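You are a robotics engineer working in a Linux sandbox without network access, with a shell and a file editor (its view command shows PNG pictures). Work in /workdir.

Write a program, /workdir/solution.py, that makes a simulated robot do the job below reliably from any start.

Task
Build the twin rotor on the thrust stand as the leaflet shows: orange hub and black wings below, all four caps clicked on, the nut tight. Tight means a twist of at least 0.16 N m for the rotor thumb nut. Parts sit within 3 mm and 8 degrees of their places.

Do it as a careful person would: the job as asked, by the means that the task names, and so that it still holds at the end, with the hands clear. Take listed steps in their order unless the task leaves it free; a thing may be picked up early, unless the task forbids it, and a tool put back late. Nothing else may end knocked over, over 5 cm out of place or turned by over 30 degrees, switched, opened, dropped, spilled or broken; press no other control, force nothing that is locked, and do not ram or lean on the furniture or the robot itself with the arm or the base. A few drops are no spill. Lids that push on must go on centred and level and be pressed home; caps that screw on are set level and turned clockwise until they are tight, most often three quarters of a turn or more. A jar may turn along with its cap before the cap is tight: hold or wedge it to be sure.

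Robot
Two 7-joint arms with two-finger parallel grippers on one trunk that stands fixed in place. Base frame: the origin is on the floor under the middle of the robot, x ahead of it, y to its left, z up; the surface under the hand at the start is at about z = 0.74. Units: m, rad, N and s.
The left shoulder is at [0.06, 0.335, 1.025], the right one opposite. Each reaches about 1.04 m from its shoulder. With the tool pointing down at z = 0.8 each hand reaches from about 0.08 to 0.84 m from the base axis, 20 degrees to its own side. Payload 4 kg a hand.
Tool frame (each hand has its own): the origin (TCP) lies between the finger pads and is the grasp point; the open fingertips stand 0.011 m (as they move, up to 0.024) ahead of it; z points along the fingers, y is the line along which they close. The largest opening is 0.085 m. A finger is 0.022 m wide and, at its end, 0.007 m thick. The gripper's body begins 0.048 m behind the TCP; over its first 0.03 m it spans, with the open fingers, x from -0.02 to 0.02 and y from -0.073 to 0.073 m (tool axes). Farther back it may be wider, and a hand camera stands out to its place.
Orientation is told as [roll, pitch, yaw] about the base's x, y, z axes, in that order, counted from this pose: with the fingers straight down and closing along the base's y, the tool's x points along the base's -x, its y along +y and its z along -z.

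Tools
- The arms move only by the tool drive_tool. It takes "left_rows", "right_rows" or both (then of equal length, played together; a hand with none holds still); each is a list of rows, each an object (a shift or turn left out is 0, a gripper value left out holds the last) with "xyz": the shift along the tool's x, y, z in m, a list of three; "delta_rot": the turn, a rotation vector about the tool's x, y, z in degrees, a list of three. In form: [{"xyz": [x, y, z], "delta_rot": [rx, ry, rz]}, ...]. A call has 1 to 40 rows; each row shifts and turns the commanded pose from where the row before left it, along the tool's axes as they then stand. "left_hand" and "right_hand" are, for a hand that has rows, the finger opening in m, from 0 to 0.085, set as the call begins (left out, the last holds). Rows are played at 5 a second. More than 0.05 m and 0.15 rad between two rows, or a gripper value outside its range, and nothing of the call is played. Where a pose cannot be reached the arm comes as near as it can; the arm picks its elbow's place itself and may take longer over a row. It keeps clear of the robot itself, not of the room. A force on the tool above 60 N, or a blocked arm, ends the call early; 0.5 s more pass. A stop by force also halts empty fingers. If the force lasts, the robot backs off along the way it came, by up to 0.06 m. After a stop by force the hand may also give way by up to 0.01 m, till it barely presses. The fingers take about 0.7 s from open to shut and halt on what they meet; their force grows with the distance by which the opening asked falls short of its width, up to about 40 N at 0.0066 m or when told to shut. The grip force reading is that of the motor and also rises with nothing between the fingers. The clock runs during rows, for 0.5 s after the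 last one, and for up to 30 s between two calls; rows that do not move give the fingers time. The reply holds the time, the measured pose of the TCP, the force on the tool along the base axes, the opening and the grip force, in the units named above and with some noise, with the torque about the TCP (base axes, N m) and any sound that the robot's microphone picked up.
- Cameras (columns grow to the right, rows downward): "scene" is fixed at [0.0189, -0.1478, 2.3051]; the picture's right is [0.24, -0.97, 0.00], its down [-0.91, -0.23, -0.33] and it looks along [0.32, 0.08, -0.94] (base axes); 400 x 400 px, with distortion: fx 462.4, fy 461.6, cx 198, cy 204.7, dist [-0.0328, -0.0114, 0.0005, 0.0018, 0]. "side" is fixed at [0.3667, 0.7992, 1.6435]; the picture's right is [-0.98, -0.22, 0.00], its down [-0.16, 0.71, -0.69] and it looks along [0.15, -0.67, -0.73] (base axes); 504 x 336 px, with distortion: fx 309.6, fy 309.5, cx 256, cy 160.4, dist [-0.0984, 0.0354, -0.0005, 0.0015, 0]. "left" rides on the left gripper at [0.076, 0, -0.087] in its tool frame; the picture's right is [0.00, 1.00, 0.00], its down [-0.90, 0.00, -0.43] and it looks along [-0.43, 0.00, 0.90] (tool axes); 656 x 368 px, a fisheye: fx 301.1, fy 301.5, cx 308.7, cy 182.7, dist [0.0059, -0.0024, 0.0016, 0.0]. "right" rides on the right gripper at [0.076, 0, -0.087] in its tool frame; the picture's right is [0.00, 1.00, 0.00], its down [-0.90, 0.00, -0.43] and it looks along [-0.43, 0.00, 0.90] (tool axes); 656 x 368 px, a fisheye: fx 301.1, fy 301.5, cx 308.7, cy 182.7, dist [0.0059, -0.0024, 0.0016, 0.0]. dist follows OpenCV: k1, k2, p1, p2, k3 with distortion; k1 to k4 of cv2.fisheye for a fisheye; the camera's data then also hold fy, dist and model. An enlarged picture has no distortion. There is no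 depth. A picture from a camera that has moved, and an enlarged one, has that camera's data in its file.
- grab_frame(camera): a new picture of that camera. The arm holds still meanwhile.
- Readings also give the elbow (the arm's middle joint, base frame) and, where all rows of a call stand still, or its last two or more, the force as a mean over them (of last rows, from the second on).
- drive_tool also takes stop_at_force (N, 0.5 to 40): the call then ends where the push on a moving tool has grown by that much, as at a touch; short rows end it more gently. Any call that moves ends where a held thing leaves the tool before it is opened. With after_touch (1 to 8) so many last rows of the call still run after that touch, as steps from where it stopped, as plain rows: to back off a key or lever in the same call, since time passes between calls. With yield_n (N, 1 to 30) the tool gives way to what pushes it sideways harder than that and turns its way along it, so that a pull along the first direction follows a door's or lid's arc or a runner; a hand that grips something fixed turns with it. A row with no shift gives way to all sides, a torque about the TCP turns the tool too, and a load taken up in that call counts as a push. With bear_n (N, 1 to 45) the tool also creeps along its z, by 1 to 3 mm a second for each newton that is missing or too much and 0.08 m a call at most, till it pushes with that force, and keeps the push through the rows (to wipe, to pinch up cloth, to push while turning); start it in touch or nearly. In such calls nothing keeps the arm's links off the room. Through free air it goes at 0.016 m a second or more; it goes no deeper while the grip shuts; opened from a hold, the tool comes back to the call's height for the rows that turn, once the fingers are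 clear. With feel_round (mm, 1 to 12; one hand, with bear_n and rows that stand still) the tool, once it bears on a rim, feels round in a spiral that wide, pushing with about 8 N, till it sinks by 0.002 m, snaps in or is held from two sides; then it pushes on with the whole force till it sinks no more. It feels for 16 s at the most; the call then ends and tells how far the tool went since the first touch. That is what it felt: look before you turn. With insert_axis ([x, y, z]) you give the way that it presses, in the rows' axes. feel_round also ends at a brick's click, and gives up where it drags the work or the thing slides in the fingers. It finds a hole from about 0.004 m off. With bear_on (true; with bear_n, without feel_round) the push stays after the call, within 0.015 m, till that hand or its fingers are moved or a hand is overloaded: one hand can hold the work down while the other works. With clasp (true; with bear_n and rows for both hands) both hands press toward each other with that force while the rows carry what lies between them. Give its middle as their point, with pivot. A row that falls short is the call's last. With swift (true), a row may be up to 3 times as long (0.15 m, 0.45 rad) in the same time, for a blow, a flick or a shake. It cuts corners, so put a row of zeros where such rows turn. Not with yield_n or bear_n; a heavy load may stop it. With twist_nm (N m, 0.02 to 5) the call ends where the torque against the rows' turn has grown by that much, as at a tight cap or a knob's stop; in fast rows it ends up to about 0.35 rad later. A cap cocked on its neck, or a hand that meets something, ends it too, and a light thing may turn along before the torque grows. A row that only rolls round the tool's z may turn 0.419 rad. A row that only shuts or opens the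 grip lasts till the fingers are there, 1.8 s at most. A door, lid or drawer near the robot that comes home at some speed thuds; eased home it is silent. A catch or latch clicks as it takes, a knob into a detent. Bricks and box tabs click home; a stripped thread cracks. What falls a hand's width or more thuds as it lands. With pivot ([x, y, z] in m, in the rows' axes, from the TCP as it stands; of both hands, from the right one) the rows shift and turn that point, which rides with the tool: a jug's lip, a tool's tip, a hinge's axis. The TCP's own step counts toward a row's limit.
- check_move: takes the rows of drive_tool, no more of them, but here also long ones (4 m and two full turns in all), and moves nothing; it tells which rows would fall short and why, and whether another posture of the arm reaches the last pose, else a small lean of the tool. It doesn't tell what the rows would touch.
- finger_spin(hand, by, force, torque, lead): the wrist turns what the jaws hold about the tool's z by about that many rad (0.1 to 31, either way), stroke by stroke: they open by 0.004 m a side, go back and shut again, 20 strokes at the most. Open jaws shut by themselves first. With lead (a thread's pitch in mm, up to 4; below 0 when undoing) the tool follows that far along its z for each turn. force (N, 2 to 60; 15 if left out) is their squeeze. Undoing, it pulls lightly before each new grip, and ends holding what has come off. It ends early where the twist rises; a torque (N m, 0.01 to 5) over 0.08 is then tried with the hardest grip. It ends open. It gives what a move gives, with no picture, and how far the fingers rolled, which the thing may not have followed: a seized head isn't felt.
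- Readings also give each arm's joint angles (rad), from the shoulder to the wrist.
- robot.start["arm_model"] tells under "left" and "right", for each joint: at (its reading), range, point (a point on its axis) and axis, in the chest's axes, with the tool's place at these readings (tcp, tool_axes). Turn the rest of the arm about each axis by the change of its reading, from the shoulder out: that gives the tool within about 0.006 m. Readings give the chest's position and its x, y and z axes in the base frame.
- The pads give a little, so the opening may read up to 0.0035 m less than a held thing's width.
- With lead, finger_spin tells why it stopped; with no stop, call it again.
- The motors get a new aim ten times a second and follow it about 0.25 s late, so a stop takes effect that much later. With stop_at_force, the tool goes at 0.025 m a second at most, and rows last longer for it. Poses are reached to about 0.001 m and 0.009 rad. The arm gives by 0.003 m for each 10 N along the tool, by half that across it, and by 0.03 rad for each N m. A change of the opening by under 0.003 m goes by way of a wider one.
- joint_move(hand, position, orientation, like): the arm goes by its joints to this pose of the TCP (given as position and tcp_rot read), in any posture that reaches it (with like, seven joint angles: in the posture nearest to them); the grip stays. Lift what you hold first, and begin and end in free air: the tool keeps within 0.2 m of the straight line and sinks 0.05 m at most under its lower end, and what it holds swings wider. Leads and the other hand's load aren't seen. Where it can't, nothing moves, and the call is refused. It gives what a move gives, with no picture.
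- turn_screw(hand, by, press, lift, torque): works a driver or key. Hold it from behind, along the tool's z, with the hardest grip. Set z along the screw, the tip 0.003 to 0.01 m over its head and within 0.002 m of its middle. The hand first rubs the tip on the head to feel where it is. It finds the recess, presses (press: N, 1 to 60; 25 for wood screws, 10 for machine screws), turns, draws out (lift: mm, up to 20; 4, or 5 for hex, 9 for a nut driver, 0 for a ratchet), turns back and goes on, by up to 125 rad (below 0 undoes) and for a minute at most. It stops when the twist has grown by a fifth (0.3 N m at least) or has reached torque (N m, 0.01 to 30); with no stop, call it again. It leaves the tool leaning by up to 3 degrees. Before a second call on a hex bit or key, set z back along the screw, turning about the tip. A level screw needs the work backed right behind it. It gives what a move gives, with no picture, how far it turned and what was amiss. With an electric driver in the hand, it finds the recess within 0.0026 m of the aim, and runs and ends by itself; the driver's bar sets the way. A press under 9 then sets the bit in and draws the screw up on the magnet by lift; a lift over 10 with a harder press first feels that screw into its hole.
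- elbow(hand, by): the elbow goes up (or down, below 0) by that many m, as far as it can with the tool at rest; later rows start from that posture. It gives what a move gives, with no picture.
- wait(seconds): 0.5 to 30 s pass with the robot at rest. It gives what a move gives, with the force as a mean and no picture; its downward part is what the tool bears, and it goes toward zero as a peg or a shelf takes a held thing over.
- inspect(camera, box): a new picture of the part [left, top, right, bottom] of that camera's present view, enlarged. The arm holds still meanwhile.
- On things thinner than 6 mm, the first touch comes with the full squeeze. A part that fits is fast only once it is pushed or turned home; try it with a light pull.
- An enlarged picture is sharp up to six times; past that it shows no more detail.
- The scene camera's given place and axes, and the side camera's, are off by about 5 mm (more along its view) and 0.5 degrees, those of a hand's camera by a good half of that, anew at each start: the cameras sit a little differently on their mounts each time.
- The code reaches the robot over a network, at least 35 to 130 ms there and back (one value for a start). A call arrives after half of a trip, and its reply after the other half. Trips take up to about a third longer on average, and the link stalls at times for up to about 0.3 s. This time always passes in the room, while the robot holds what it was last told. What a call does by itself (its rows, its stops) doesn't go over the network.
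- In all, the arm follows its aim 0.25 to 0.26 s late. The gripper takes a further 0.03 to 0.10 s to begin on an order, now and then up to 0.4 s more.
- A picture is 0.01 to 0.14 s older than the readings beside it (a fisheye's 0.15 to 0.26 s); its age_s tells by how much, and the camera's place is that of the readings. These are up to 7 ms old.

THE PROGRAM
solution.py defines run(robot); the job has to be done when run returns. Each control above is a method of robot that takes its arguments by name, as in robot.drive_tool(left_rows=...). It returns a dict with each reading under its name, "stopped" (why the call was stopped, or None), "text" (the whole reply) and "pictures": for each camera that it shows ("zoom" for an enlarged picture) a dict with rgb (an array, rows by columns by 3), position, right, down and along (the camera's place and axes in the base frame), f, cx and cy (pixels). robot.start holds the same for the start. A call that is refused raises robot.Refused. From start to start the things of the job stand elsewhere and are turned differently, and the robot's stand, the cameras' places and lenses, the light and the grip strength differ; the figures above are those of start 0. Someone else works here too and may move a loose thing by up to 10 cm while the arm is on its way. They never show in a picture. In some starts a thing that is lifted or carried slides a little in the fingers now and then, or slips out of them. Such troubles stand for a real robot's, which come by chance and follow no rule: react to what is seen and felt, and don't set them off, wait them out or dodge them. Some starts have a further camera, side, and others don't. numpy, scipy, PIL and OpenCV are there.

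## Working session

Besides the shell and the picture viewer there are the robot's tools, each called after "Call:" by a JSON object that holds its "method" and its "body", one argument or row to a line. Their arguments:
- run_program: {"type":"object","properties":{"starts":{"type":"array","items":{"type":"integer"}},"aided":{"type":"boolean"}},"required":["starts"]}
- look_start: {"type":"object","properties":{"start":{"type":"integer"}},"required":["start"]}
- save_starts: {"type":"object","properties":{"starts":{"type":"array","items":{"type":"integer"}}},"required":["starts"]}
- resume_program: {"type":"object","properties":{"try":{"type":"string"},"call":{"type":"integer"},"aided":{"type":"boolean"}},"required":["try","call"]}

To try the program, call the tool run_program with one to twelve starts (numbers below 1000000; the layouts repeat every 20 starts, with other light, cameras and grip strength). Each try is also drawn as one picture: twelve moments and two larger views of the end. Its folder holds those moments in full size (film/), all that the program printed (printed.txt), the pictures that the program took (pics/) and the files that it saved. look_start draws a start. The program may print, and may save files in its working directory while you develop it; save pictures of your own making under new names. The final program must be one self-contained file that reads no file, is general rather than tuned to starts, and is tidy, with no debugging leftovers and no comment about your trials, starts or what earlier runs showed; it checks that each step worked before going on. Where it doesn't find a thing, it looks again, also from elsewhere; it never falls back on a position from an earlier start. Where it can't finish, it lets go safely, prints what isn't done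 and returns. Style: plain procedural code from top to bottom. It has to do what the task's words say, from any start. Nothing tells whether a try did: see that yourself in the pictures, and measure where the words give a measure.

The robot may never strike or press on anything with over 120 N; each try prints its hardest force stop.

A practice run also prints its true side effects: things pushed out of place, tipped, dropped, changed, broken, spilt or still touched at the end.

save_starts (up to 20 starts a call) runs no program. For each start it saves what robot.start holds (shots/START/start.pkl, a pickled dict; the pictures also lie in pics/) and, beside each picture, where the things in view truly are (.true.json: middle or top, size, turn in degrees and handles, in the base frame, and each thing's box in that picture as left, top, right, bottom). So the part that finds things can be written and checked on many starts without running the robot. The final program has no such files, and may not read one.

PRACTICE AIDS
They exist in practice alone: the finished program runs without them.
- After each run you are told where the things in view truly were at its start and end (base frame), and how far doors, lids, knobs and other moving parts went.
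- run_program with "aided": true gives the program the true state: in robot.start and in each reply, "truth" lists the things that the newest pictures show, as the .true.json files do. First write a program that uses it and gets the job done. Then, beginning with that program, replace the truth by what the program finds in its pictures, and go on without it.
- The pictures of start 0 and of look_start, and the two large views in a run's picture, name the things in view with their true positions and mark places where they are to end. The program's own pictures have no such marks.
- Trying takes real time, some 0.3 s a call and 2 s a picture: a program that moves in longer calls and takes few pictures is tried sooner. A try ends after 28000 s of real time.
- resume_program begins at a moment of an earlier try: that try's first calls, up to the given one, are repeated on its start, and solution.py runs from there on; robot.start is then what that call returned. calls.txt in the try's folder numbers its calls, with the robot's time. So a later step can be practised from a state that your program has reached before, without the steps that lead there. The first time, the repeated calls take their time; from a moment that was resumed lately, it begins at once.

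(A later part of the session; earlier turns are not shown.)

```bash
cd /workdir && cat src/j_work.py
```

```text
# ---------------------------------------------------------------- picking up

def portrait(robot, hand, kind, place, margin=0.012):
    """A picture of a part and its close surroundings."""
    corners = SHAPES[kind]["corners"]
    return snap(robot, hand, carried(place, corners).mean(0),
                np.linalg.norm(np.ptp(corners, axis=0)) / 2 + margin)


def ending_in(path, tool):
    """A path shifted and turned from its viewpoint on, so that it ends in a tool frame."""
    return np.vstack([path[:2], path[2:] + tool_pose(tool, path[-1, 5]) - path[-1]])


def check_grip(hand, kind):
    if not -3.5 * MM < arms[hand]["width"] - WIDTH[kind] < 1.5 * MM:
        raise Setback(f"the fingers are {arms[hand]['width'] / MM:.1f} mm apart")


def look_closely(robot, plan):
    """Goes to the viewpoint of a part and measures where it lies; a wing is seen twice."""
    hand, part, path = plan["hand"], plan["part"], plan["fetch"]
    kind, pictures = part["kind"], []
    if "wing" in kind:
        set_out(robot, hand, path, 2, opening=0.085)
        pictures.append(portrait(robot, hand, kind, part["place"]))
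    set_out(robot, hand, path, 3, opening=plan["opening"], first=2 * len(pictures))
    pictures.append(portrait(robot, hand, kind, part["place"]))
    screens = screens_near(part)
    place, _ = fit(SHAPES[kind], part["place"], pictures, looseness(kind), screens,
                   spans=(4, 2.5, 1.5, 1, 0.6, 0.6))
    _, share = fit(SHAPES[kind], place, pictures[-1:], np.zeros(6), screens, spans=(0.6,))
    detail("   seen", fmt(place), "%.2f" % share, "moved", fmt(inverse(part["place"]) @ place))  # dev
    if share < 0.6 or gap(place, part["place"]) > 0.006:
        world["doubts"].append((kind, part["place"]))
        raise Setback("it isn't where it was")
    part["place"] = unrolled(place) if "wing" in kind else place


def pick_up(robot, plan):
    """Picks a part up; the arm's load then tells its frame in the tool's."""
    hand, part = plan["hand"], plan["part"]
    kind, arm = part["kind"], arms[hand]
    look_closely(robot, plan)
    path = ending_in(plan["fetch"], part["place"] @ plan["grasp"])
    keep_way(hand, path)
    travel(robot, hand, np.vstack([between(path[2:4], 0.005), between(path[3:], 0.003)]),
           rest=1, stop_at_force=7)
    drive(robot, hand, [], rest=3, opening=0.0)
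    detail("   shut", "%.1f" % (arm["width"] * 1000), arm["force"], DEV["reply"][hand + "_grip_force"], fmt(inverse(tool_frame(path[-1])) @ arm["tool"]))  # dev
    if abs(arm["width"] - WIDTH[kind] + MM) > 2.5 * MM:
        drive(robot, hand, [], rest=3, opening=plan["opening"])
        raise Setback("the fingers didn't get it")
    held = inverse(arm["tool"]) @ part["place"] @ plan["picked"]
    if "wing" in kind:
        held = unrolled(held, np.array([0.0, 1.0, 0.0]))
    held[1, 3] = 0.0
    arm["load"] = {"part": part, "held": held}
    world["things"] = without(part, world["things"])
    withdraw(robot, hand)
    check_grip(hand, kind)


# ---------------------------------------------------------------- measuring before a part goes on

def measure_held(picture, load):
    """Measures a part in the fingers; tells whether it has slid there."""
    kind, tool = load["part"]["kind"], picture["tool"]
    model, expected = SHAPES[kind], tool @ load["held"]
    screens = screens_of(thing for thing in world["things"] if thing.get("mounted"))
    twist = 3 if PERIOD[kind] else 0
    if PERIOD[kind] and "wing" not in kind:
        expected = best_places(model, expected @ grid(0, 0, 0, 0, 0, (15, 1.5)), [picture], MM)[0]
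    pads = frame(*(tool @ [0, 0, 0.012, 1])[:3], yaw=heading(tool @ frame(yaw=np.pi / 2)) - np.pi / 2)
    place, share = fit(model, expected, [picture], [0.25, 0.3, 0.25, 0.2, 0.2, twist], screens,
                       pivot=pads, spans=(1.5, 1, 0.6, 0.5))
    slides = pads @ grid((9, 1.5), 0, (9, 1.5), 0, (15, 3), 0) @ inverse(pads) @ expected
    slid, slid_share = max((fit(model, guess, [picture], [2, 0.3, 2, 0.5, 3, twist], screens,
                                pivot=pads, spans=(1.5, 1, 0.6, 0.5, 0.5))
                            for guess in [place, *best_places(model, slides, [picture], 1.5 * MM,
                                                              screens, 3)]),
                           key=lambda result: result[1])
    detail("   held", fmt(inverse(tool @ load["held"]) @ place), "%.2f" % share, "slid", fmt(inverse(tool @ load["held"]) @ slid), "%.2f" % slid_share)  # dev
    change = inverse(place) @ slid
    has_slid = slid_share > share + 0.1 and (np.linalg.norm(change[:3, 3]) > 2 * MM
                                             or lean(change) > 2.5 * DEG)
    load["held"] = inverse(picture["reading"]) @ (slid if has_slid else place)
    if max(share, slid_share) < 0.4:
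        raise Setback("it doesn't show in the fingers as it should")
    return has_slid


def turn_hub(hub, place):
    """Notes a new frame of a hub, which takes its wings and caps along."""
    change = place @ inverse(hub["place"])
    for thing in world["things"]:
        if thing is hub or thing.get("base") == hub["kind"]:
            thing["place"] = change @ thing["place"]


def measure_hub(picture, hub, screens=()):
    """Measures how far a hub has turned on the shaft."""
    model, screens = SHAPES[hub["kind"]], screens_near(hub) + list(screens)
    place = hub["place"].copy()
    place[:2, 3] = world["stand"][:2, 3]
    place = best_places(model, place @ grid(0, 0, 0, 0, 0, (18, 1.5)), [picture], MM, screens)[0]
    place, share = fit(model, place, [picture], [0.3, 0.3, 0.05, 0, 0, 2], screens,
                       spans=(1.5, 1, 0.6, 0.5))
    detail("   hub", fmt(inverse(world["stand"]) @ place), "%.2f" % share)  # dev
    if share > 0.55:
        turn_hub(hub, place)


# ---------------------------------------------------------------- putting on and putting down

# Sideways shifts (mm) with which a part is tried again where it doesn't go on.
NUDGES = [(0, 0), (0, 0), (0.9, 0), (-0.9, 0), (0, 0.9), (0, -0.9)]


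def load_frame(hand):
    return arms[hand]["tool"] @ arms[hand]["load"]["held"]


def height_over(hand, seat):
    return load_frame(hand)[2, 3] - seat[2, 3]


def pose_over(hand, seat, height):
    """The tool's pose that has its load at a height over a seat."""
    return shifted(tool_pose(seat @ inverse(arms[hand]["load"]["held"]), arms[hand]["aim"][5]),
                   dz=height)


def lower(robot, hand, seat, stages, force):
    """Lowers the load through stages of (height over its seat, step) until it bears with a force."""
    poses = [arms[hand]["aim"]]
    for height, step in stages:
        poses += list(between([poses[-1], pose_over(hand, seat, height)], step)[1:])
    reply = drive(robot, hand, poses[1:], stop_at_force=force)
    detail("   lower to %.1f:" % (stages[-1][0] * 1000), fmt(inverse(seat) @ load_frame(hand)), arms[hand]["force"], "STOP" if reply["stopped"] else "", sounds(reply))  # dev
    check_grip(hand, arms[hand]["load"]["part"]["kind"])
    return reply


def slide_on(robot, hand, seat, rim):
    """Slides the load down its shaft or pin, slowly past each edge; returns the last reply."""
    narrow = rim - 0.022 if rim > 0.03 else rim - 0.004
    stages = [(rim + 0.002, 0.002), (narrow, 0.0012), (0.004, 0.005 if rim > 0.03 else 0.002),
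              (-0.003, 0.0015)]
    for x, y in NUDGES:
        ahead = [stage for stage in stages if stage[0] < height_over(hand, seat)]
        reply = lower(robot, hand, seat @ frame(x * MM, y * MM), ahead, 10)
        if height_over(hand, seat) < 0.003:
            return reply
        travel(robot, hand, [shifted(arms[hand]["aim"], dz=0.004)], rest=1)
    return None


def click_on(robot, hand, seat, reply):
    """Presses a cap until it snaps onto its pin."""
    for force in (20, 35):
        if "snap" not in reply["text"]:
            reply = lower(robot, hand, seat, [(-0.0006 * force, 0.001)], force)
    if "snap" not in reply["text"] and height_over(hand, seat) > 0.001:
        raise Setback("it doesn't click on")


def screw_on(robot, hand, seat, rim):
    """Sets the nut on the thread and spins it down until it is tight."""
    arm = arms[hand]
    lower(robot, hand, seat, [(rim + 0.002, 0.002), (rim - 0.005, 0.001)], 5)
    for _ in range(5):
        reply = note(robot.finger_spin(hand=hand, by=31, force=15, torque=0.3, lead=1.25))
        arm["aim"] = measured_pose(hand)
        detail("   spin", fmt(inverse(seat) @ load_frame(hand)), arm["force"], arm["width"], "\n      " + extra(reply))  # dev
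        if height_over(hand, seat) < 0.002:
            break


def let_go(robot, hand, place, **marks):
    """Takes the push off the load, opens the fingers and notes where the part now is."""
    arm = arms[hand]
    part = arm["load"]["part"]
    if arm["force"][2] > 3:
        drive(robot, hand, [shifted(arm["aim"], dz=arm["tool"][2, 3] - arm["aim"][2])], rest=1)
    drive(robot, hand, [], rest=3, opening=WIDTH[part["kind"]] + 0.008)
    part.update(place=place, **marks)
    world["things"].append(part)
    arm["load"] = None


def bring_path(hand, goal, seat):
    """The path on which the load, as it is held, comes to a seat, and what that takes."""
    load = arms[hand]["load"]
    kind, held = load["part"]["kind"], load["held"][None]
    paths = place_paths(hand, seat @ inverse(held), goal)
    cost = path_costs(hand, paths, kind, held, WIDTH[kind] + 0.008, world["things"], slack=0.0015)
    return paths[0], cost[0]


def put_on(robot, plan):
    """Puts the load on its shaft or pin and checks in a picture that it sits there."""
    hand, goal, path = plan["hand"], plan["goal"], plan["bring"]
    kind, load, base = goal["kind"], arms[hand]["load"], named(goal["base"], world["things"])
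    local, on_hub = goal["local"] @ plan["placed"], "hub" in goal["base"]
    set_out(robot, hand, path, 3)
    for _ in range(2):
        check_grip(hand, kind)
        if on_hub:
            picture = snap(robot, hand, (load_frame(hand) + base["place"])[:3, 3] / 2, 0.07)
        else:
            picture = portrait(robot, hand, kind, load_frame(hand))
        has_slid = measure_held(picture, load)
        if on_hub:
            measure_hub(picture, base, [(SHAPES[kind]["solids"], load_frame(hand))])
        seat = base["place"] @ local
        if has_slid and np.isinf(bring_path(hand, goal, seat)[1]):
            raise Setback("it has slid too far in the fingers")
        path = ending_in(path, frame(z=0.002) @ seat @ inverse(load["held"]))
        keep_way(hand, path)
        travel(robot, hand, path[2:4], rest=1, step=0.012)
        if kind == "nut":
            screw_on(robot, hand, seat, goal["rim"])
            break
        if reply := slide_on(robot, hand, seat, goal["rim"]):
            break
        travel(robot, hand, path[3:1:-1], rest=3, step=0.012)
    else:
        raise Setback("it doesn't go on")
    if kind == "cap":
        click_on(robot, hand, seat, reply)
    if on_hub:
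        square_hub(robot, hand, base, local)
    let_go(robot, hand, base["place"] @ local, mounted=True, base=goal["base"])
    check_seated(robot, hand, load["part"], path[2] if on_hub else shifted(path[4], dz=0.035))


def square_hub(robot, hand, hub, local):
    """Turns a hub back to its place by the part that has just gone on its pin."""
    square = named(hub["kind"], finished_rotor())["place"]
    turn = wrap(heading(square) - heading(hub["place"]), np.pi)
    if abs(turn) > 1.5 * DEG:
        turn_hub(hub, hub["place"] @ frame(yaw=turn))
        seat = hub["place"] @ local
        travel(robot, hand, [pose_over(hand, seat, height_over(hand, seat))], rest=2, step=0.002)
        detail("   squared by %.1f" % (turn / DEG))  # dev


def check_seated(robot, hand, part, viewpoint):
    """Looks at a part that has been put on."""
    kind, seat = part["kind"], part["place"]
    rise = shifted(arms[hand]["aim"], dz=viewpoint[2] - arms[hand]["aim"][2])
    travel(robot, hand, [rise, viewpoint], rest=3, step=0.012)
    picture = snap(robot, hand, seat[:3, 3] + [0, 0, 0.01], 0.07)
    if "hub" in kind or "hub" in part["base"]:
        measure_hub(picture, part if "hub" in kind else named(part["base"], world["things"]))
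    sigma = [0.5, 0.5, 3, 0, 3 * ("wing" in kind), 3 * (PERIOD[kind] > 0)]
    place, share = fit(SHAPES[kind], part["place"], [picture], sigma, screens_near(part))
    detail("   after", fmt(inverse(part["place"]) @ place), "%.2f" % share)  # dev


def put_down(robot, hand, seat, path):
    """Sets the load down on the table."""
    set_out(robot, hand, path, 3)
    lower(robot, hand, seat, [(0.008, 0.004), (-0.004, 0.0015)], 4)
    let_go(robot, hand, load_frame(hand))


def unload(robot, hand):
    """Sets down what a hand still holds after a setback."""
    arm = arms[hand]
    if arm["load"] and arm["width"] < 0.004:
        arm["load"] = None
    for spot in free_seats(arm["load"]["part"]) if arm["load"] else []:
        goal, kind = table_goal(None, spot), arm["load"]["part"]["kind"]
        for seat in spot @ likenesses(kind)[::1 if PERIOD[kind] else 3]:
            path, cost = bring_path(hand, goal, seat)
            if cost < 3 and in_reach(robot, hand, path):
                return put_down(robot, hand, seat, path)
    return None


# ---------------------------------------------------------------- the job

def steps_done():
    return sum("base" in thing for thing in world["things"])


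def choose_plan(robot, failures):
    """The easiest way to go on that the arms can follow; ways that have failed count as harder."""
    options = next_plans(steps_done())
    options.sort(key=lambda plan: plan["cost"] + 0.6 * failures.count((plan["hand"], plan["grip"])))
    for plan in options[:12]:
        if all(in_reach(robot, plan["hand"], plan[path]) for path in ("fetch", "bring")):
            return plan
        detail("   not in reach", describe(plan), DEV["check"])  # dev
    raise Setback("no way to it is found")


def clear_hands(robot):
    for hand in HANDS:
        withdraw(robot, hand)
        unload(robot, hand)
        park(robot, hand)


def do_step(robot, look_first):
    """Puts on the next part, looking round again after each setback; tells whether it is on."""
    index, failures, plan = steps_done(), [], None
    while steps_done() == index and len(failures) < 7:
        try:
            if look_first:
                clear_hands(robot)
                take_stock(robot)
            look_first, plan = False, None
            plan = choose_plan(robot, failures)
            log(plan["goal"]["kind"], describe(plan))  # dev
            pick_up(robot, plan)
            if plan["goal"]["base"] == "table":
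                put_down(robot, plan["hand"], plan["goal"]["seat"] @ plan["placed"], plan["bring"])
            else:
                put_on(robot, plan)
            park(robot, plan["hand"])
        except (Setback, robot.Refused) as setback:
            print(f"{STEPS[index][0]}: {setback}")
            log("   SETBACK", setback)  # dev
            failures.append(plan and (plan["hand"], plan["grip"]))
            look_first = True
    return steps_done() > index


def build(robot, look_first=True):
    while steps_done() < len(STEPS):
        checkpoint(steps_done())  # dev
        if not do_step(robot, look_first):
            break
        look_first = False
    clear_hands(robot)
    if steps_done() < len(STEPS):
        print("Not done:", ", ".join(kind for kind, _, _ in STEPS[steps_done():]))


def run(robot):
    wake(robot)
    build(robot)
```

```bash
cd /workdir && cat src/a_head.py src/b_shapes.py src/c_arms.py src/d_fit.py
```

```text
"""Builds the twin rotor on the thrust stand, in the order of the leaflet.

The hand cameras survey the table and are calibrated on the stand's four screws. Each part is
then located by fitting its edges, gripped, measured again in the fingers, lowered onto the
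shaft or its pin under force control, and checked in a picture before the next one is taken.

A pose is [x, y, z, roll, pitch, yaw]; a frame is a 4 x 4 matrix. A part's own frame has its
origin at the bottom of its bore. Units are m, rad and N.
"""
import cv2
import numpy as np
from scipy import ndimage
from scipy.optimize import least_squares
from scipy.spatial import Delaunay, KDTree
from scipy.spatial.transform import Rotation

MM = 0.001
DEG = np.pi / 180
HANDS = ("left", "right")
SIDE = {"left": 1, "right": -1}
TABLE = 0.74

world = {}
arms = {hand: {} for hand in HANDS}


# ---------------------------------------------------------------- frames

def wrap(angle, period=2 * np.pi):
    return (angle + period / 2) % period - period / 2


def unit(vectors):
    return vectors / (np.linalg.norm(vectors, axis=-1, keepdims=True) + 1e-12)


def frame(x=0.0, y=0.0, z=0.0, roll=0.0, pitch=0.0, yaw=0.0):
    """The frame of a pose; arrays give a stack of frames."""
    values = np.stack(np.broadcast_arrays(x, y, z, roll, pitch, yaw), -1).astype(float)
    result = np.zeros(values.shape[:-1] + (4, 4))
    turns = Rotation.from_euler("xyz", values[..., 3:].reshape(-1, 3)).as_matrix()
    result[..., :3, :3] = turns.reshape(values.shape[:-1] + (3, 3))
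    result[..., :3, 3] = values[..., :3]
    result[..., 3, 3] = 1
    return result


def inverse(place):
    return np.linalg.inv(place)


def carried(place, points):
    """Points given in a frame, expressed in that frame's parent."""
    return points @ np.swapaxes(place[..., :3, :3], -1, -2) + place[..., None, :3, 3]


def heading(place):
    return np.arctan2(place[..., 1, 0], place[..., 0, 0])


def lean(place):
    return np.arccos(np.clip(place[..., 2, 2], -1, 1))


def gap(first, second):
    """Horizontal distance between the origins of two frames."""
    return np.linalg.norm(first[..., :2, 3] - second[..., :2, 3], axis=-1)


FINGERS_DOWN = np.diag([-1.0, 1.0, -1.0, 1.0])


def tool_frame(pose):
    return frame(*np.moveaxis(np.asarray(pose, float), -1, 0)) @ FINGERS_DOWN


def tool_pose(place, yaw_near=0.0):
    """The pose of a tool frame, with the yaw wound to lie nearest to yaw_near."""
    turns = (place @ FINGERS_DOWN)[..., :3, :3]
    angles = Rotation.from_matrix(turns.reshape(-1, 3, 3)).as_euler("xyz")
    angles = angles.reshape(turns.shape[:-1])
    angles[..., 2] = yaw_near + wrap(angles[..., 2] - yaw_near)
    return np.concatenate([place[..., :3, 3], angles], -1)


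def shifted(pose, dx=0.0, dy=0.0, dz=0.0):
    result = np.array(pose, float)
    result[..., 0] += dx
    result[..., 1] += dy
    result[..., 2] += dz
    return result


# ---------------------------------------------------------------- shapes (given in mm)

def post(radius, bottom, top, x=0.0, y=0.0):
    return "post", np.array([x, y, radius, bottom, top]) * MM


def block(x0, x1, y0, y1, z0, z1):
    return "block", np.sort([[x0, y0, z0], [x1, y1, z1]], axis=0) * MM


def ring(radius, z, x=0.0, y=0.0):
    """Points and tangents along a level circle."""
    angles = np.linspace(0, 2 * np.pi, int(16 + 2.5 * radius), endpoint=False)
    cos, sin = np.cos(angles), np.sin(angles)
    points = np.c_[x + radius * cos, y + radius * sin, np.full(len(angles), z)] * MM
    return points, np.c_[-sin, cos, np.zeros(len(angles))]


def line(*corners):
    """Points and tangents along straight pieces from corner to corner."""
    corners = np.array(corners, float)
    points, tangents = [], []
    for start, end in zip(corners, corners[1:]):
        count = max(1, int(np.linalg.norm(end - start) / 2.2))
        points.append(start + np.outer((np.arange(count) + 0.5) / count, end - start))
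        tangents.append(np.tile(unit(end - start), (count, 1)))
    return np.vstack(points) * MM, np.vstack(tangents)


def block_edges(solid):
    (x0, y0, z0), (x1, y1, z1) = solid[1] / MM
    corners = [(x0, y0), (x1, y0), (x1, y1), (x0, y1)]
    rims = [line(*[(x, y, z) for x, y in corners + corners[:1]]) for z in (z0, z1)]
    return rims + [line((x, y, z0), (x, y, z1)) for x, y in corners]


def shape(solids, marks=(), plain=(), bulk=()):
    """Solids show their edges and hide others, marks are further edges, plain solids only hide.

    Bulk is further room that the thing takes up.
    """
    edges = list(marks)
    for solid in solids:
        if solid[0] == "block":
            edges += block_edges(solid)
        else:
            x, y, radius, bottom, top = solid[1] / MM
            edges += [ring(radius, bottom, x, y), ring(radius, top, x, y)]
    bulk = [*solids, *plain, *bulk]
    ends = np.vstack([size if kind == "block" else
                      [[*size[:2] - size[2], size[3]], [*size[:2] + size[2], size[4]]]
                      for kind, size in bulk])
    return {"solids": [*solids, *plain], "bulk": bulk,
            "corners": np.stack(np.meshgrid(*zip(ends.min(0), ends.max(0))), -1).reshape(-1, 3),
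            "posts": [size for kind, size in solids if kind == "post"],
            "points": np.vstack([edge[0] for edge in edges]),
            "tangents": np.vstack([edge[1] for edge in edges])}


PIN_RADIUS, PIN_TOP, HUB_FLOOR, ROOT_HEIGHT = 30 * MM, 28 * MM, 6 * MM, 12 * MM
BLADE = [(36, 9.4, 7, 1.0), (47, 14.5, 7.2, 2.5), (71, 16.7, 7, 2.5), (111, 14.2, 7, 1.5),
         (130, 12.3, 7, 1.25), (146.5, 9.8, 6.5, 0.75), (150.2, 4.5, 7, 0.5)]


def wing_shape(twist):
    """BLADE lists distance from the bore, half width, height and the rise of the leading edge."""
    left = [(x, half, z + twist * rise) for x, half, z, rise in BLADE]
    right = [(x, -half, z - twist * rise) for x, half, z, rise in BLADE]
    top = ROOT_HEIGHT / MM
    tip_border = line(left[4], (BLADE[4][0], 0, 8.5), right[4])
    return shape([block(-9, 34, -8, 8, 0, top)],
                 [ring(3.25, top), line(*left, *right[::-1]), tip_border],
                 plain=[block(34, 42, -8, 8, 6, 8), block(42, 128, -11, 11, 6.5, 7.5)],
                 bulk=[block(34, 42, -11, 11, 3, 11), block(42, 150, -16, 16, 4, 10)])


def hub_shape():
    walls = [block(22 * a, 46 * a, 8.7 * b, 11.3 * b, 6, 14) for a in (-1, 1) for b in (-1, 1)]
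    pins = [post(3, 6, 27, x) for x in (-30, 30)]
    return shape([post(11, 6, 33.7), block(-46, 46, -11.3, 11.3, 0, 6)] + walls + pins,
                 [ring(5.5, 34)])


def panel_shape():
    cells = [line((-38, -38, 3), (38, -38, 3), (38, 38, 3), (-38, 38, 3), (-38, -38, 3))]
    return shape([post(12, 3, 15.7), block(-40, 40, -40, 40, 0, 3)], [ring(5.5, 16)] + cells)


def leaflet_shape():
    """A board that leans back from its lower edge; steps stand in for its slope."""
    face = line((0, -212, 0), (0, 212, 0), (148, 212, 264), (148, -212, 264), (0, -212, 0))
    steps = np.linspace(0, 1, 9)[1:]
    return shape([], [face], [block(148 * k, 160, -212, 212, 0, 264 * k) for k in steps],
                 [block(148 * k - 24, 170, -220, 220, 0, 264 * k + 5) for k in steps])


SHAPES = {
    "motor": shape([post(22, 0.3, 19.7)], [ring(5.5, 20), ring(9, 20), ring(19, 20)]),
    "spacer": shape([post(11, 0.3, 19.7)], [ring(5.7, 20)]),
    "cap": shape([post(8, 0.3, 13.7)]),
    "nut": shape([post(15.7, 0, 16)], [ring(4.5, 16)]),
    "panel": panel_shape(),
    "orange hub": hub_shape(),
    "blue hub": hub_shape(),
    "black wing": wing_shape(-1),
    "white wing": wing_shape(1),
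    "rest": shape([block(-70, 70, -55, 55, 0, 5)],
                  bulk=[block(57 * end, 63 * end, -55, 55, 0, 10) for end in (-1, 1)]),
    "leaflet": leaflet_shape(),
    "wall": shape([block(395, 500, -900, 900, 0, 900)]),
}

SCREWS = np.array([[x, y, 15.1] for x in (-44, 44) for y in (-64, 64)]) * MM
FLANGE, SHOULDER, SHAFT_TIP = 40 * MM, 184 * MM, 198.5 * MM
SHAPES["stand"] = shape(
    [block(-55, 55, -75, 75, 0, 12), block(-14, 14, -32, 32, 12, 34), post(20, 34, 40)],
    [ring(radius, 15.1, x, y) for x, y, _ in SCREWS / MM for radius in (2.2, 4.7)],
    [post(5, 40, SHAFT_TIP / MM)])


def tip_reach(opening):
    """How far the fingertips stand ahead of the tool's origin."""
    return np.sqrt(0.05715 ** 2 - (opening / 2 - 0.0051) ** 2) - 0.0325


def finger_solids(opening):
    tip, half = tip_reach(opening) / MM, opening / 2 / MM
    solids = []
    for side in (-1, 1):
        solids += [block(-11, 11, side * half, side * (half + 7), tip - 38, tip),
                   block(-11, 11, side * (half + 7), side * (half + 14), tip - 44, tip - 6),
                   block(-15, 15, side * half, side * (half + 32), tip - 58, tip - 39),
                   block(-20, 20, side * min(half, 9), side * 68, -85, tip - 56)]
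    return solids


HAND_SOLIDS = [block(-20, 20, -42, 42, -100, -48), post(38, -350, -98),
               block(-55, -30, -17, 17, -123, -82), block(62, 99, -15, 15, -118, -82),
               block(35, 65, -8, 8, -128, -100), block(30, 80, -48, 48, -176, -134)]


def hidden(solids, points, eye, swell):
    """Which points are out of the eye's sight behind the solids, grown all round by swell."""
    rays = eye - points
    rays[np.abs(rays) < 1e-9] = 1e-9
    result = np.zeros(len(points), bool)
    for kind, size in solids:
        if kind == "block":
            cuts = np.stack([size[0] - swell - points, size[1] + swell - points]) / rays
            enter, leave = cuts.min(0).max(1), cuts.max(0).min(1)
        else:
            offset, flat = points[:, :2] - size[:2], rays[:, :2]
            a, b = (flat ** 2).sum(1), (offset * flat).sum(1)
            root = np.sqrt(np.maximum(
                b * b - a * ((offset ** 2).sum(1) - (size[2] + swell) ** 2), 0))
            cuts = (np.array([[size[3] - swell], [size[4] + swell]]) - points[:, 2]) / rays[:, 2]
            enter = np.maximum((-b - root) / a, cuts.min(0))
            leave = np.minimum((-b + root) / a, cuts.max(0))
        result |= np.maximum(enter, 0) < np.minimum(leave, 1)
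    return result


# ---------------------------------------------------------------- moving and looking

MOUNT = frame(0.0764, 0, -0.087, 0, -25.49 * DEG, 0) @ frame(yaw=90 * DEG)


class Setback(Exception):
    """Something went otherwise than planned: the hand has to draw back and look again."""


def note(reply):
    """Keeps the readings of a reply."""
    for hand, arm in arms.items():
        arm.update(tool=tool_frame(np.r_[reply[hand + "_position"], reply[hand + "_tcp_rot"]]),
                   width=reply[hand + "_width"], force=np.array(reply[hand + "_ft_force"]),
                   joints=np.array(reply[hand + "_joint angles"]))
    return reply


def measured_pose(hand):
    return tool_pose(arms[hand]["tool"], arms[hand]["aim"][5])


def between(poses, step=0.047, turn=0.14):
    """Poses in small steps along straight pieces, from the first of the given ones to the last."""
    result = [poses[0]]
    for start, end in zip(poses, poses[1:]):
        change = end - start
        count = int(max(np.linalg.norm(change[:3]) / step, np.linalg.norm(change[3:]) / turn)) + 1
        result += [start + change * (k + 1) / count for k in range(count)]
    return np.array(result)


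def apart(poses, tool):
    """How far poses are from a tool frame; a turn counts as it moves a point 0.14 m away."""
    return np.linalg.norm((tool_frame(poses) - tool) * [0.1, 0.1, 0.1, 1], axis=(-1, -2))


def rows_along(start, poses):
    """Rows from a pose through others, rounded as the robot rounds them, and where they end."""
    rows, aim = [], tool_frame(start)
    for tool in tool_frame(poses):
        move = inverse(aim) @ tool
        shift = move[:3, 3].round(4)
        turn = Rotation.from_matrix(move[:3, :3]).as_rotvec(degrees=True).round(2)
        rows.append({"xyz": shift.tolist(), "delta_rot": turn.tolist()})
        move[:3, 3], move[:3, :3] = shift, Rotation.from_rotvec(turn, degrees=True).as_matrix()
        aim = aim @ move
    return rows, tool_pose(aim, poses[-1][5])


def drive(robot, hand, goals, rest=0, opening=None, step=0.047, **options):
    """Moves the tool through the goals and then holds it still for some rows.

    Rows count from the commanded pose, which is kept as the arm's aim.
    """
    arm = arms[hand]
    poses = between([arm["aim"], *goals], step)
    poses = np.vstack([poses, np.tile(poses[-1], (rest, 1))])
    if opening is not None:
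        options[hand + "_hand"] = float(np.clip(opening, 0, 0.085))
    for first in range(0, len(poses) - 1, 40):
        piece = poses[first:first + 41]
        rows, end = rows_along(arm["aim"], piece[1:])
        reply = note(robot.drive_tool(**{hand + "_rows": rows}, **options))
        arm["aim"] = end
        if reply["stopped"]:
            passed = between(piece, 0.3 * MM)
            arm["aim"] = passed[apart(passed, arm["tool"]).argmin()]
            if "stop_at_force" not in options:
                arm["aim"] = measured_pose(hand)
            break
    return reply


def travel(robot, hand, goals, **options):
    """A move that has to arrive."""
    reply = drive(robot, hand, goals, **options)
    if reply["stopped"]:
        raise Setback(reply["stopped"].split(";")[0])
    if apart(arms[hand]["aim"], arms[hand]["tool"]) > 0.015:
        arms[hand]["aim"] = measured_pose(hand)
        raise Setback("the arm fell short")


def snap(robot, hand, point, radius):
    """An enlarged picture of a ball about a point, from where the hand rests.

    At rest the readings scatter about the commanded pose, so they also correct the aim a little.
    """
    arms[hand]["aim"] += 0.2 * (measured_pose(hand) - arms[hand]["aim"])
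    lens = arms[hand]["lens"]
    rows, columns = lens["rgb"].shape[:2]
    local = carried(inverse(arms[hand]["tool"] @ MOUNT), np.array([point]))[0]
    distance = np.linalg.norm(local)
    spot = (lens["cx"], lens["cy"]) + lens["f"] * np.arccos(local[2] / distance) * unit(local[:2])
    half = np.clip(lens["f"] * np.arctan(radius / distance), 30, 210) * np.ones(2)
    half[1] = min(half[1], rows / 2 - 1)
    spot = np.clip(spot, half, (columns, rows) - half)
    box = [int(value) for value in (*(spot - half), *(spot + half))]
    zoom = robot.inspect(camera=hand, box=box)["pictures"]["zoom"]
    picture = {"hand": hand, "image": zoom["rgb"], "f": zoom["f"],
               "centre": np.array([zoom["cx"], zoom["cy"]]),
               "axes": np.array([zoom["right"], zoom["down"], zoom["along"]]).T,
               "reading": arms[hand]["tool"], "width": arms[hand]["width"],
               "tones": np.sqrt(zoom["rgb"].astype(np.float32) / 255)}
    return placed_picture(picture, arms[hand]["calibration"])


def placed_picture(picture, calibration):
    """A picture with the frames of its camera and its tool.

    The calibration holds the camera's offset on its mount (six values) and the turn of the
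    axes that come with the pictures (three values).
    """
    tool = picture["reading"].copy()
    turned = Rotation.from_rotvec(calibration[6:]).as_matrix() @ picture["axes"]
    tool[:3, :3] = turned @ MOUNT[:3, :3].T
    return dict(picture, tool=tool, frame=tool @ MOUNT @ frame(*calibration[:6]),
                screens=[(finger_solids(picture["width"]) + HAND_SOLIDS[:1], tool)])


# ---------------------------------------------------------------- fitting a shape's edges

def pixels(picture, points):
    """Where points of the base frame appear in a picture."""
    local = (points - picture["frame"][:3, 3]) @ picture["frame"][:3, :3]
    return picture["centre"] + picture["f"] * local[..., :2] / np.maximum(local[..., 2:], 1e-3)


def in_picture(picture, spots, border=3):
    rows, columns = picture["image"].shape[:2]
    return ((spots > border) & (spots < np.array([columns, rows]) - 1 - border)).all(-1)


def sample(image, spots):
    spots = spots.astype(np.float32)
    return cv2.remap(image, spots[..., 0], spots[..., 1], cv2.INTER_LINEAR,
                     borderMode=cv2.BORDER_REPLICATE)


def pixel_size(picture, place):
    depth = (place[:3, 3] - picture["frame"][:3, 3]) @ picture["frame"][:3, 2]
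    return max(depth, 0.05) / picture["f"]


def visible_edges(model, place, picture, screens):
    """The edge points that a picture can show (in the part's frame), and their image normals."""
    eye = picture["frame"][None, :3, 3]
    local_eye = carried(inverse(place), eye)[0]
    edges = [(model["points"], model["tangents"])]
    for x, y, radius, bottom, top in model["posts"]:
        away = local_eye[:2] - (x, y)
        spread = np.arccos(min(1.0, radius / np.linalg.norm(away)))
        for angle in np.arctan2(away[1], away[0]) + np.array([-spread, spread]):
            flank = np.array([x + radius * np.cos(angle), y + radius * np.sin(angle)]) / MM
            edges.append(line((*flank, bottom / MM), (*flank, top / MM)))
    points, tangents = (np.vstack(column) for column in zip(*edges))
    sight = unit(local_eye - points)
    keep = np.linalg.norm(np.cross(sight, tangents), axis=1) > 0.3
    keep &= ~hidden(model["solids"], points, local_eye, -0.1 * MM)
    placed = carried(place, points)
    for solids, where in list(screens) + picture["screens"]:
        back = inverse(where)
        keep &= ~hidden(solids, carried(back, placed), carried(back, eye)[0], 0.3 * MM)
    spots = pixels(picture, placed)
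    keep &= in_picture(picture, spots)
    along = unit(pixels(picture, carried(place, points + 1e-4 * tangents)) - spots)
    return points[keep], np.c_[-along[:, 1], along[:, 0]][keep]


def nearest_edges(picture, spots, normals, span):
    """Offset along each normal to the strongest edge within span pixels, and its strength."""
    offsets = np.arange(-int(span) - 3, int(span) + 4)
    along = np.c_[normals[:, 1], -normals[:, 0]]
    across = spots[:, None] + offsets[:, None] * normals[:, None]
    profile = sum(sample(picture["tones"], across + k * along[:, None]) for k in (-1.5, 0, 1.5)) / 3
    slope = np.linalg.norm(ndimage.gaussian_filter1d(profile, 0.9, axis=1, order=1), axis=2)
    peaks = (slope[:, 1:-1] >= slope[:, :-2]) & (slope[:, 1:-1] > slope[:, 2:])
    worth = peaks * slope[:, 1:-1] * np.exp(-(offsets[1:-1] / span) ** 2)
    best, rows = worth.argmax(1) + 1, np.arange(len(spots))
    before, peak, after = (slope[rows, best + k] for k in (-1, 0, 1))
    fine = np.clip(0.5 * (before - after) / np.minimum(before - 2 * peak + after, -1e-6), -1, 1)
    return offsets[best] + fine, peak * peaks[rows, best - 1]


def fit(model, place, pictures, sigma, screens=(), prior=None, pivot=None,
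        spans=(2.5, 1.5, 1.0, 0.6, 0.6)):
    """Moves a shape onto the edges in the pictures; returns its frame and the share of edges seen.

    sigma is how far (mm, degrees) it may be from prior, along the axes of the frame pivot;
    spans are the search widths in mm, one for each round.
    """
    prior = place if prior is None else prior
    pivot = prior if pivot is None else pivot
    sigma = np.array(sigma, float) * np.repeat([MM, DEG], 3) + 1e-7
    base = inverse(pivot) @ prior
    start = inverse(pivot) @ place @ inverse(base)
    change = np.r_[start[:3, 3], Rotation.from_matrix(start[:3, :3]).as_euler("xyz")]
    nudges = np.vstack([np.zeros(6), 1e-5 * np.eye(6)])
    share = 0.0
    for span in spans:
        places = pivot @ frame(*(change + nudges).T) @ base
        slopes, misses, strengths, sizes = [], [], [], []
        for picture in pictures:
            points, normals = visible_edges(model, places[0], picture, screens)
            if len(points):
                size = pixel_size(picture, places[0])
                spots = pixels(picture, carried(places, points))
                miss, strength = nearest_edges(picture, spots[0], normals,
                                               max(2.0, span * MM / size))
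                slopes.append(((spots[1:] - spots[0]) * normals).sum(2).T * size / 1e-5)
                misses.append(miss * size)
                strengths.append(strength)
                sizes.append(np.full(len(points), size))
        if sum(map(len, misses)) < 12:
            return place, 0.0
        slope, miss, strength, size = map(np.concatenate, (slopes, misses, strengths, sizes))
        noise = np.maximum(0.25 * span * MM, 0.6 * size)
        step = np.zeros(6)
        for _ in range(5):
            left = miss - slope @ step
            weight = strength / (strength + 0.02) / (1 + (left / noise) ** 2) / (4 * noise) ** 2
            step = np.linalg.solve(slope.T * weight @ slope + np.diag(sigma ** -2),
                                   slope.T @ (weight * miss) - change / sigma ** 2)
        change = change + step
        share = np.mean((np.abs(left) < np.maximum(0.45 * MM, 1.2 * size)) & (strength > 0.008))
    return pivot @ frame(*change) @ base, share


def best_places(model, places, pictures, step, screens=(), count=1):
    """Those of many frames, about step apart, whose edges match the pictures best."""
    middle = places[len(places) // 2]
    total = np.zeros(len(places))
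    for picture in pictures:
        points, normals = visible_edges(model, middle, picture, screens)
        if len(points) < 12:
            continue
        every = len(points) // 120 + 1
        points, normals = points[::every], normals[::every].astype(np.float32)
        blur = max(0.8, 0.45 * step / pixel_size(picture, middle))
        smooth = cv2.GaussianBlur(picture["tones"], (0, 0), blur)
        spots = pixels(picture, carried(places, points))
        ahead, behind = (sample(smooth, spots + k * blur * normals) for k in (1, -1))
        contrast = np.linalg.norm(ahead - behind, axis=2) * in_picture(picture, spots)
        total += (contrast / (contrast + 0.06)).mean(1)
    return places[np.argsort(-total)[:count]]


def grid(*ranges):
    """Frames on a grid; each of the six ranges is 0 or (reach, step), in mm or degrees."""
    axes = [np.arange(-(span[0] // span[1]), span[0] // span[1] + 1) * span[1] * scale
            if span else np.zeros(1) for span, scale in zip(ranges, np.repeat([MM, DEG], 3))]
    return frame(*(values.ravel() for values in np.meshgrid(*axes, indexing="ij")))
```

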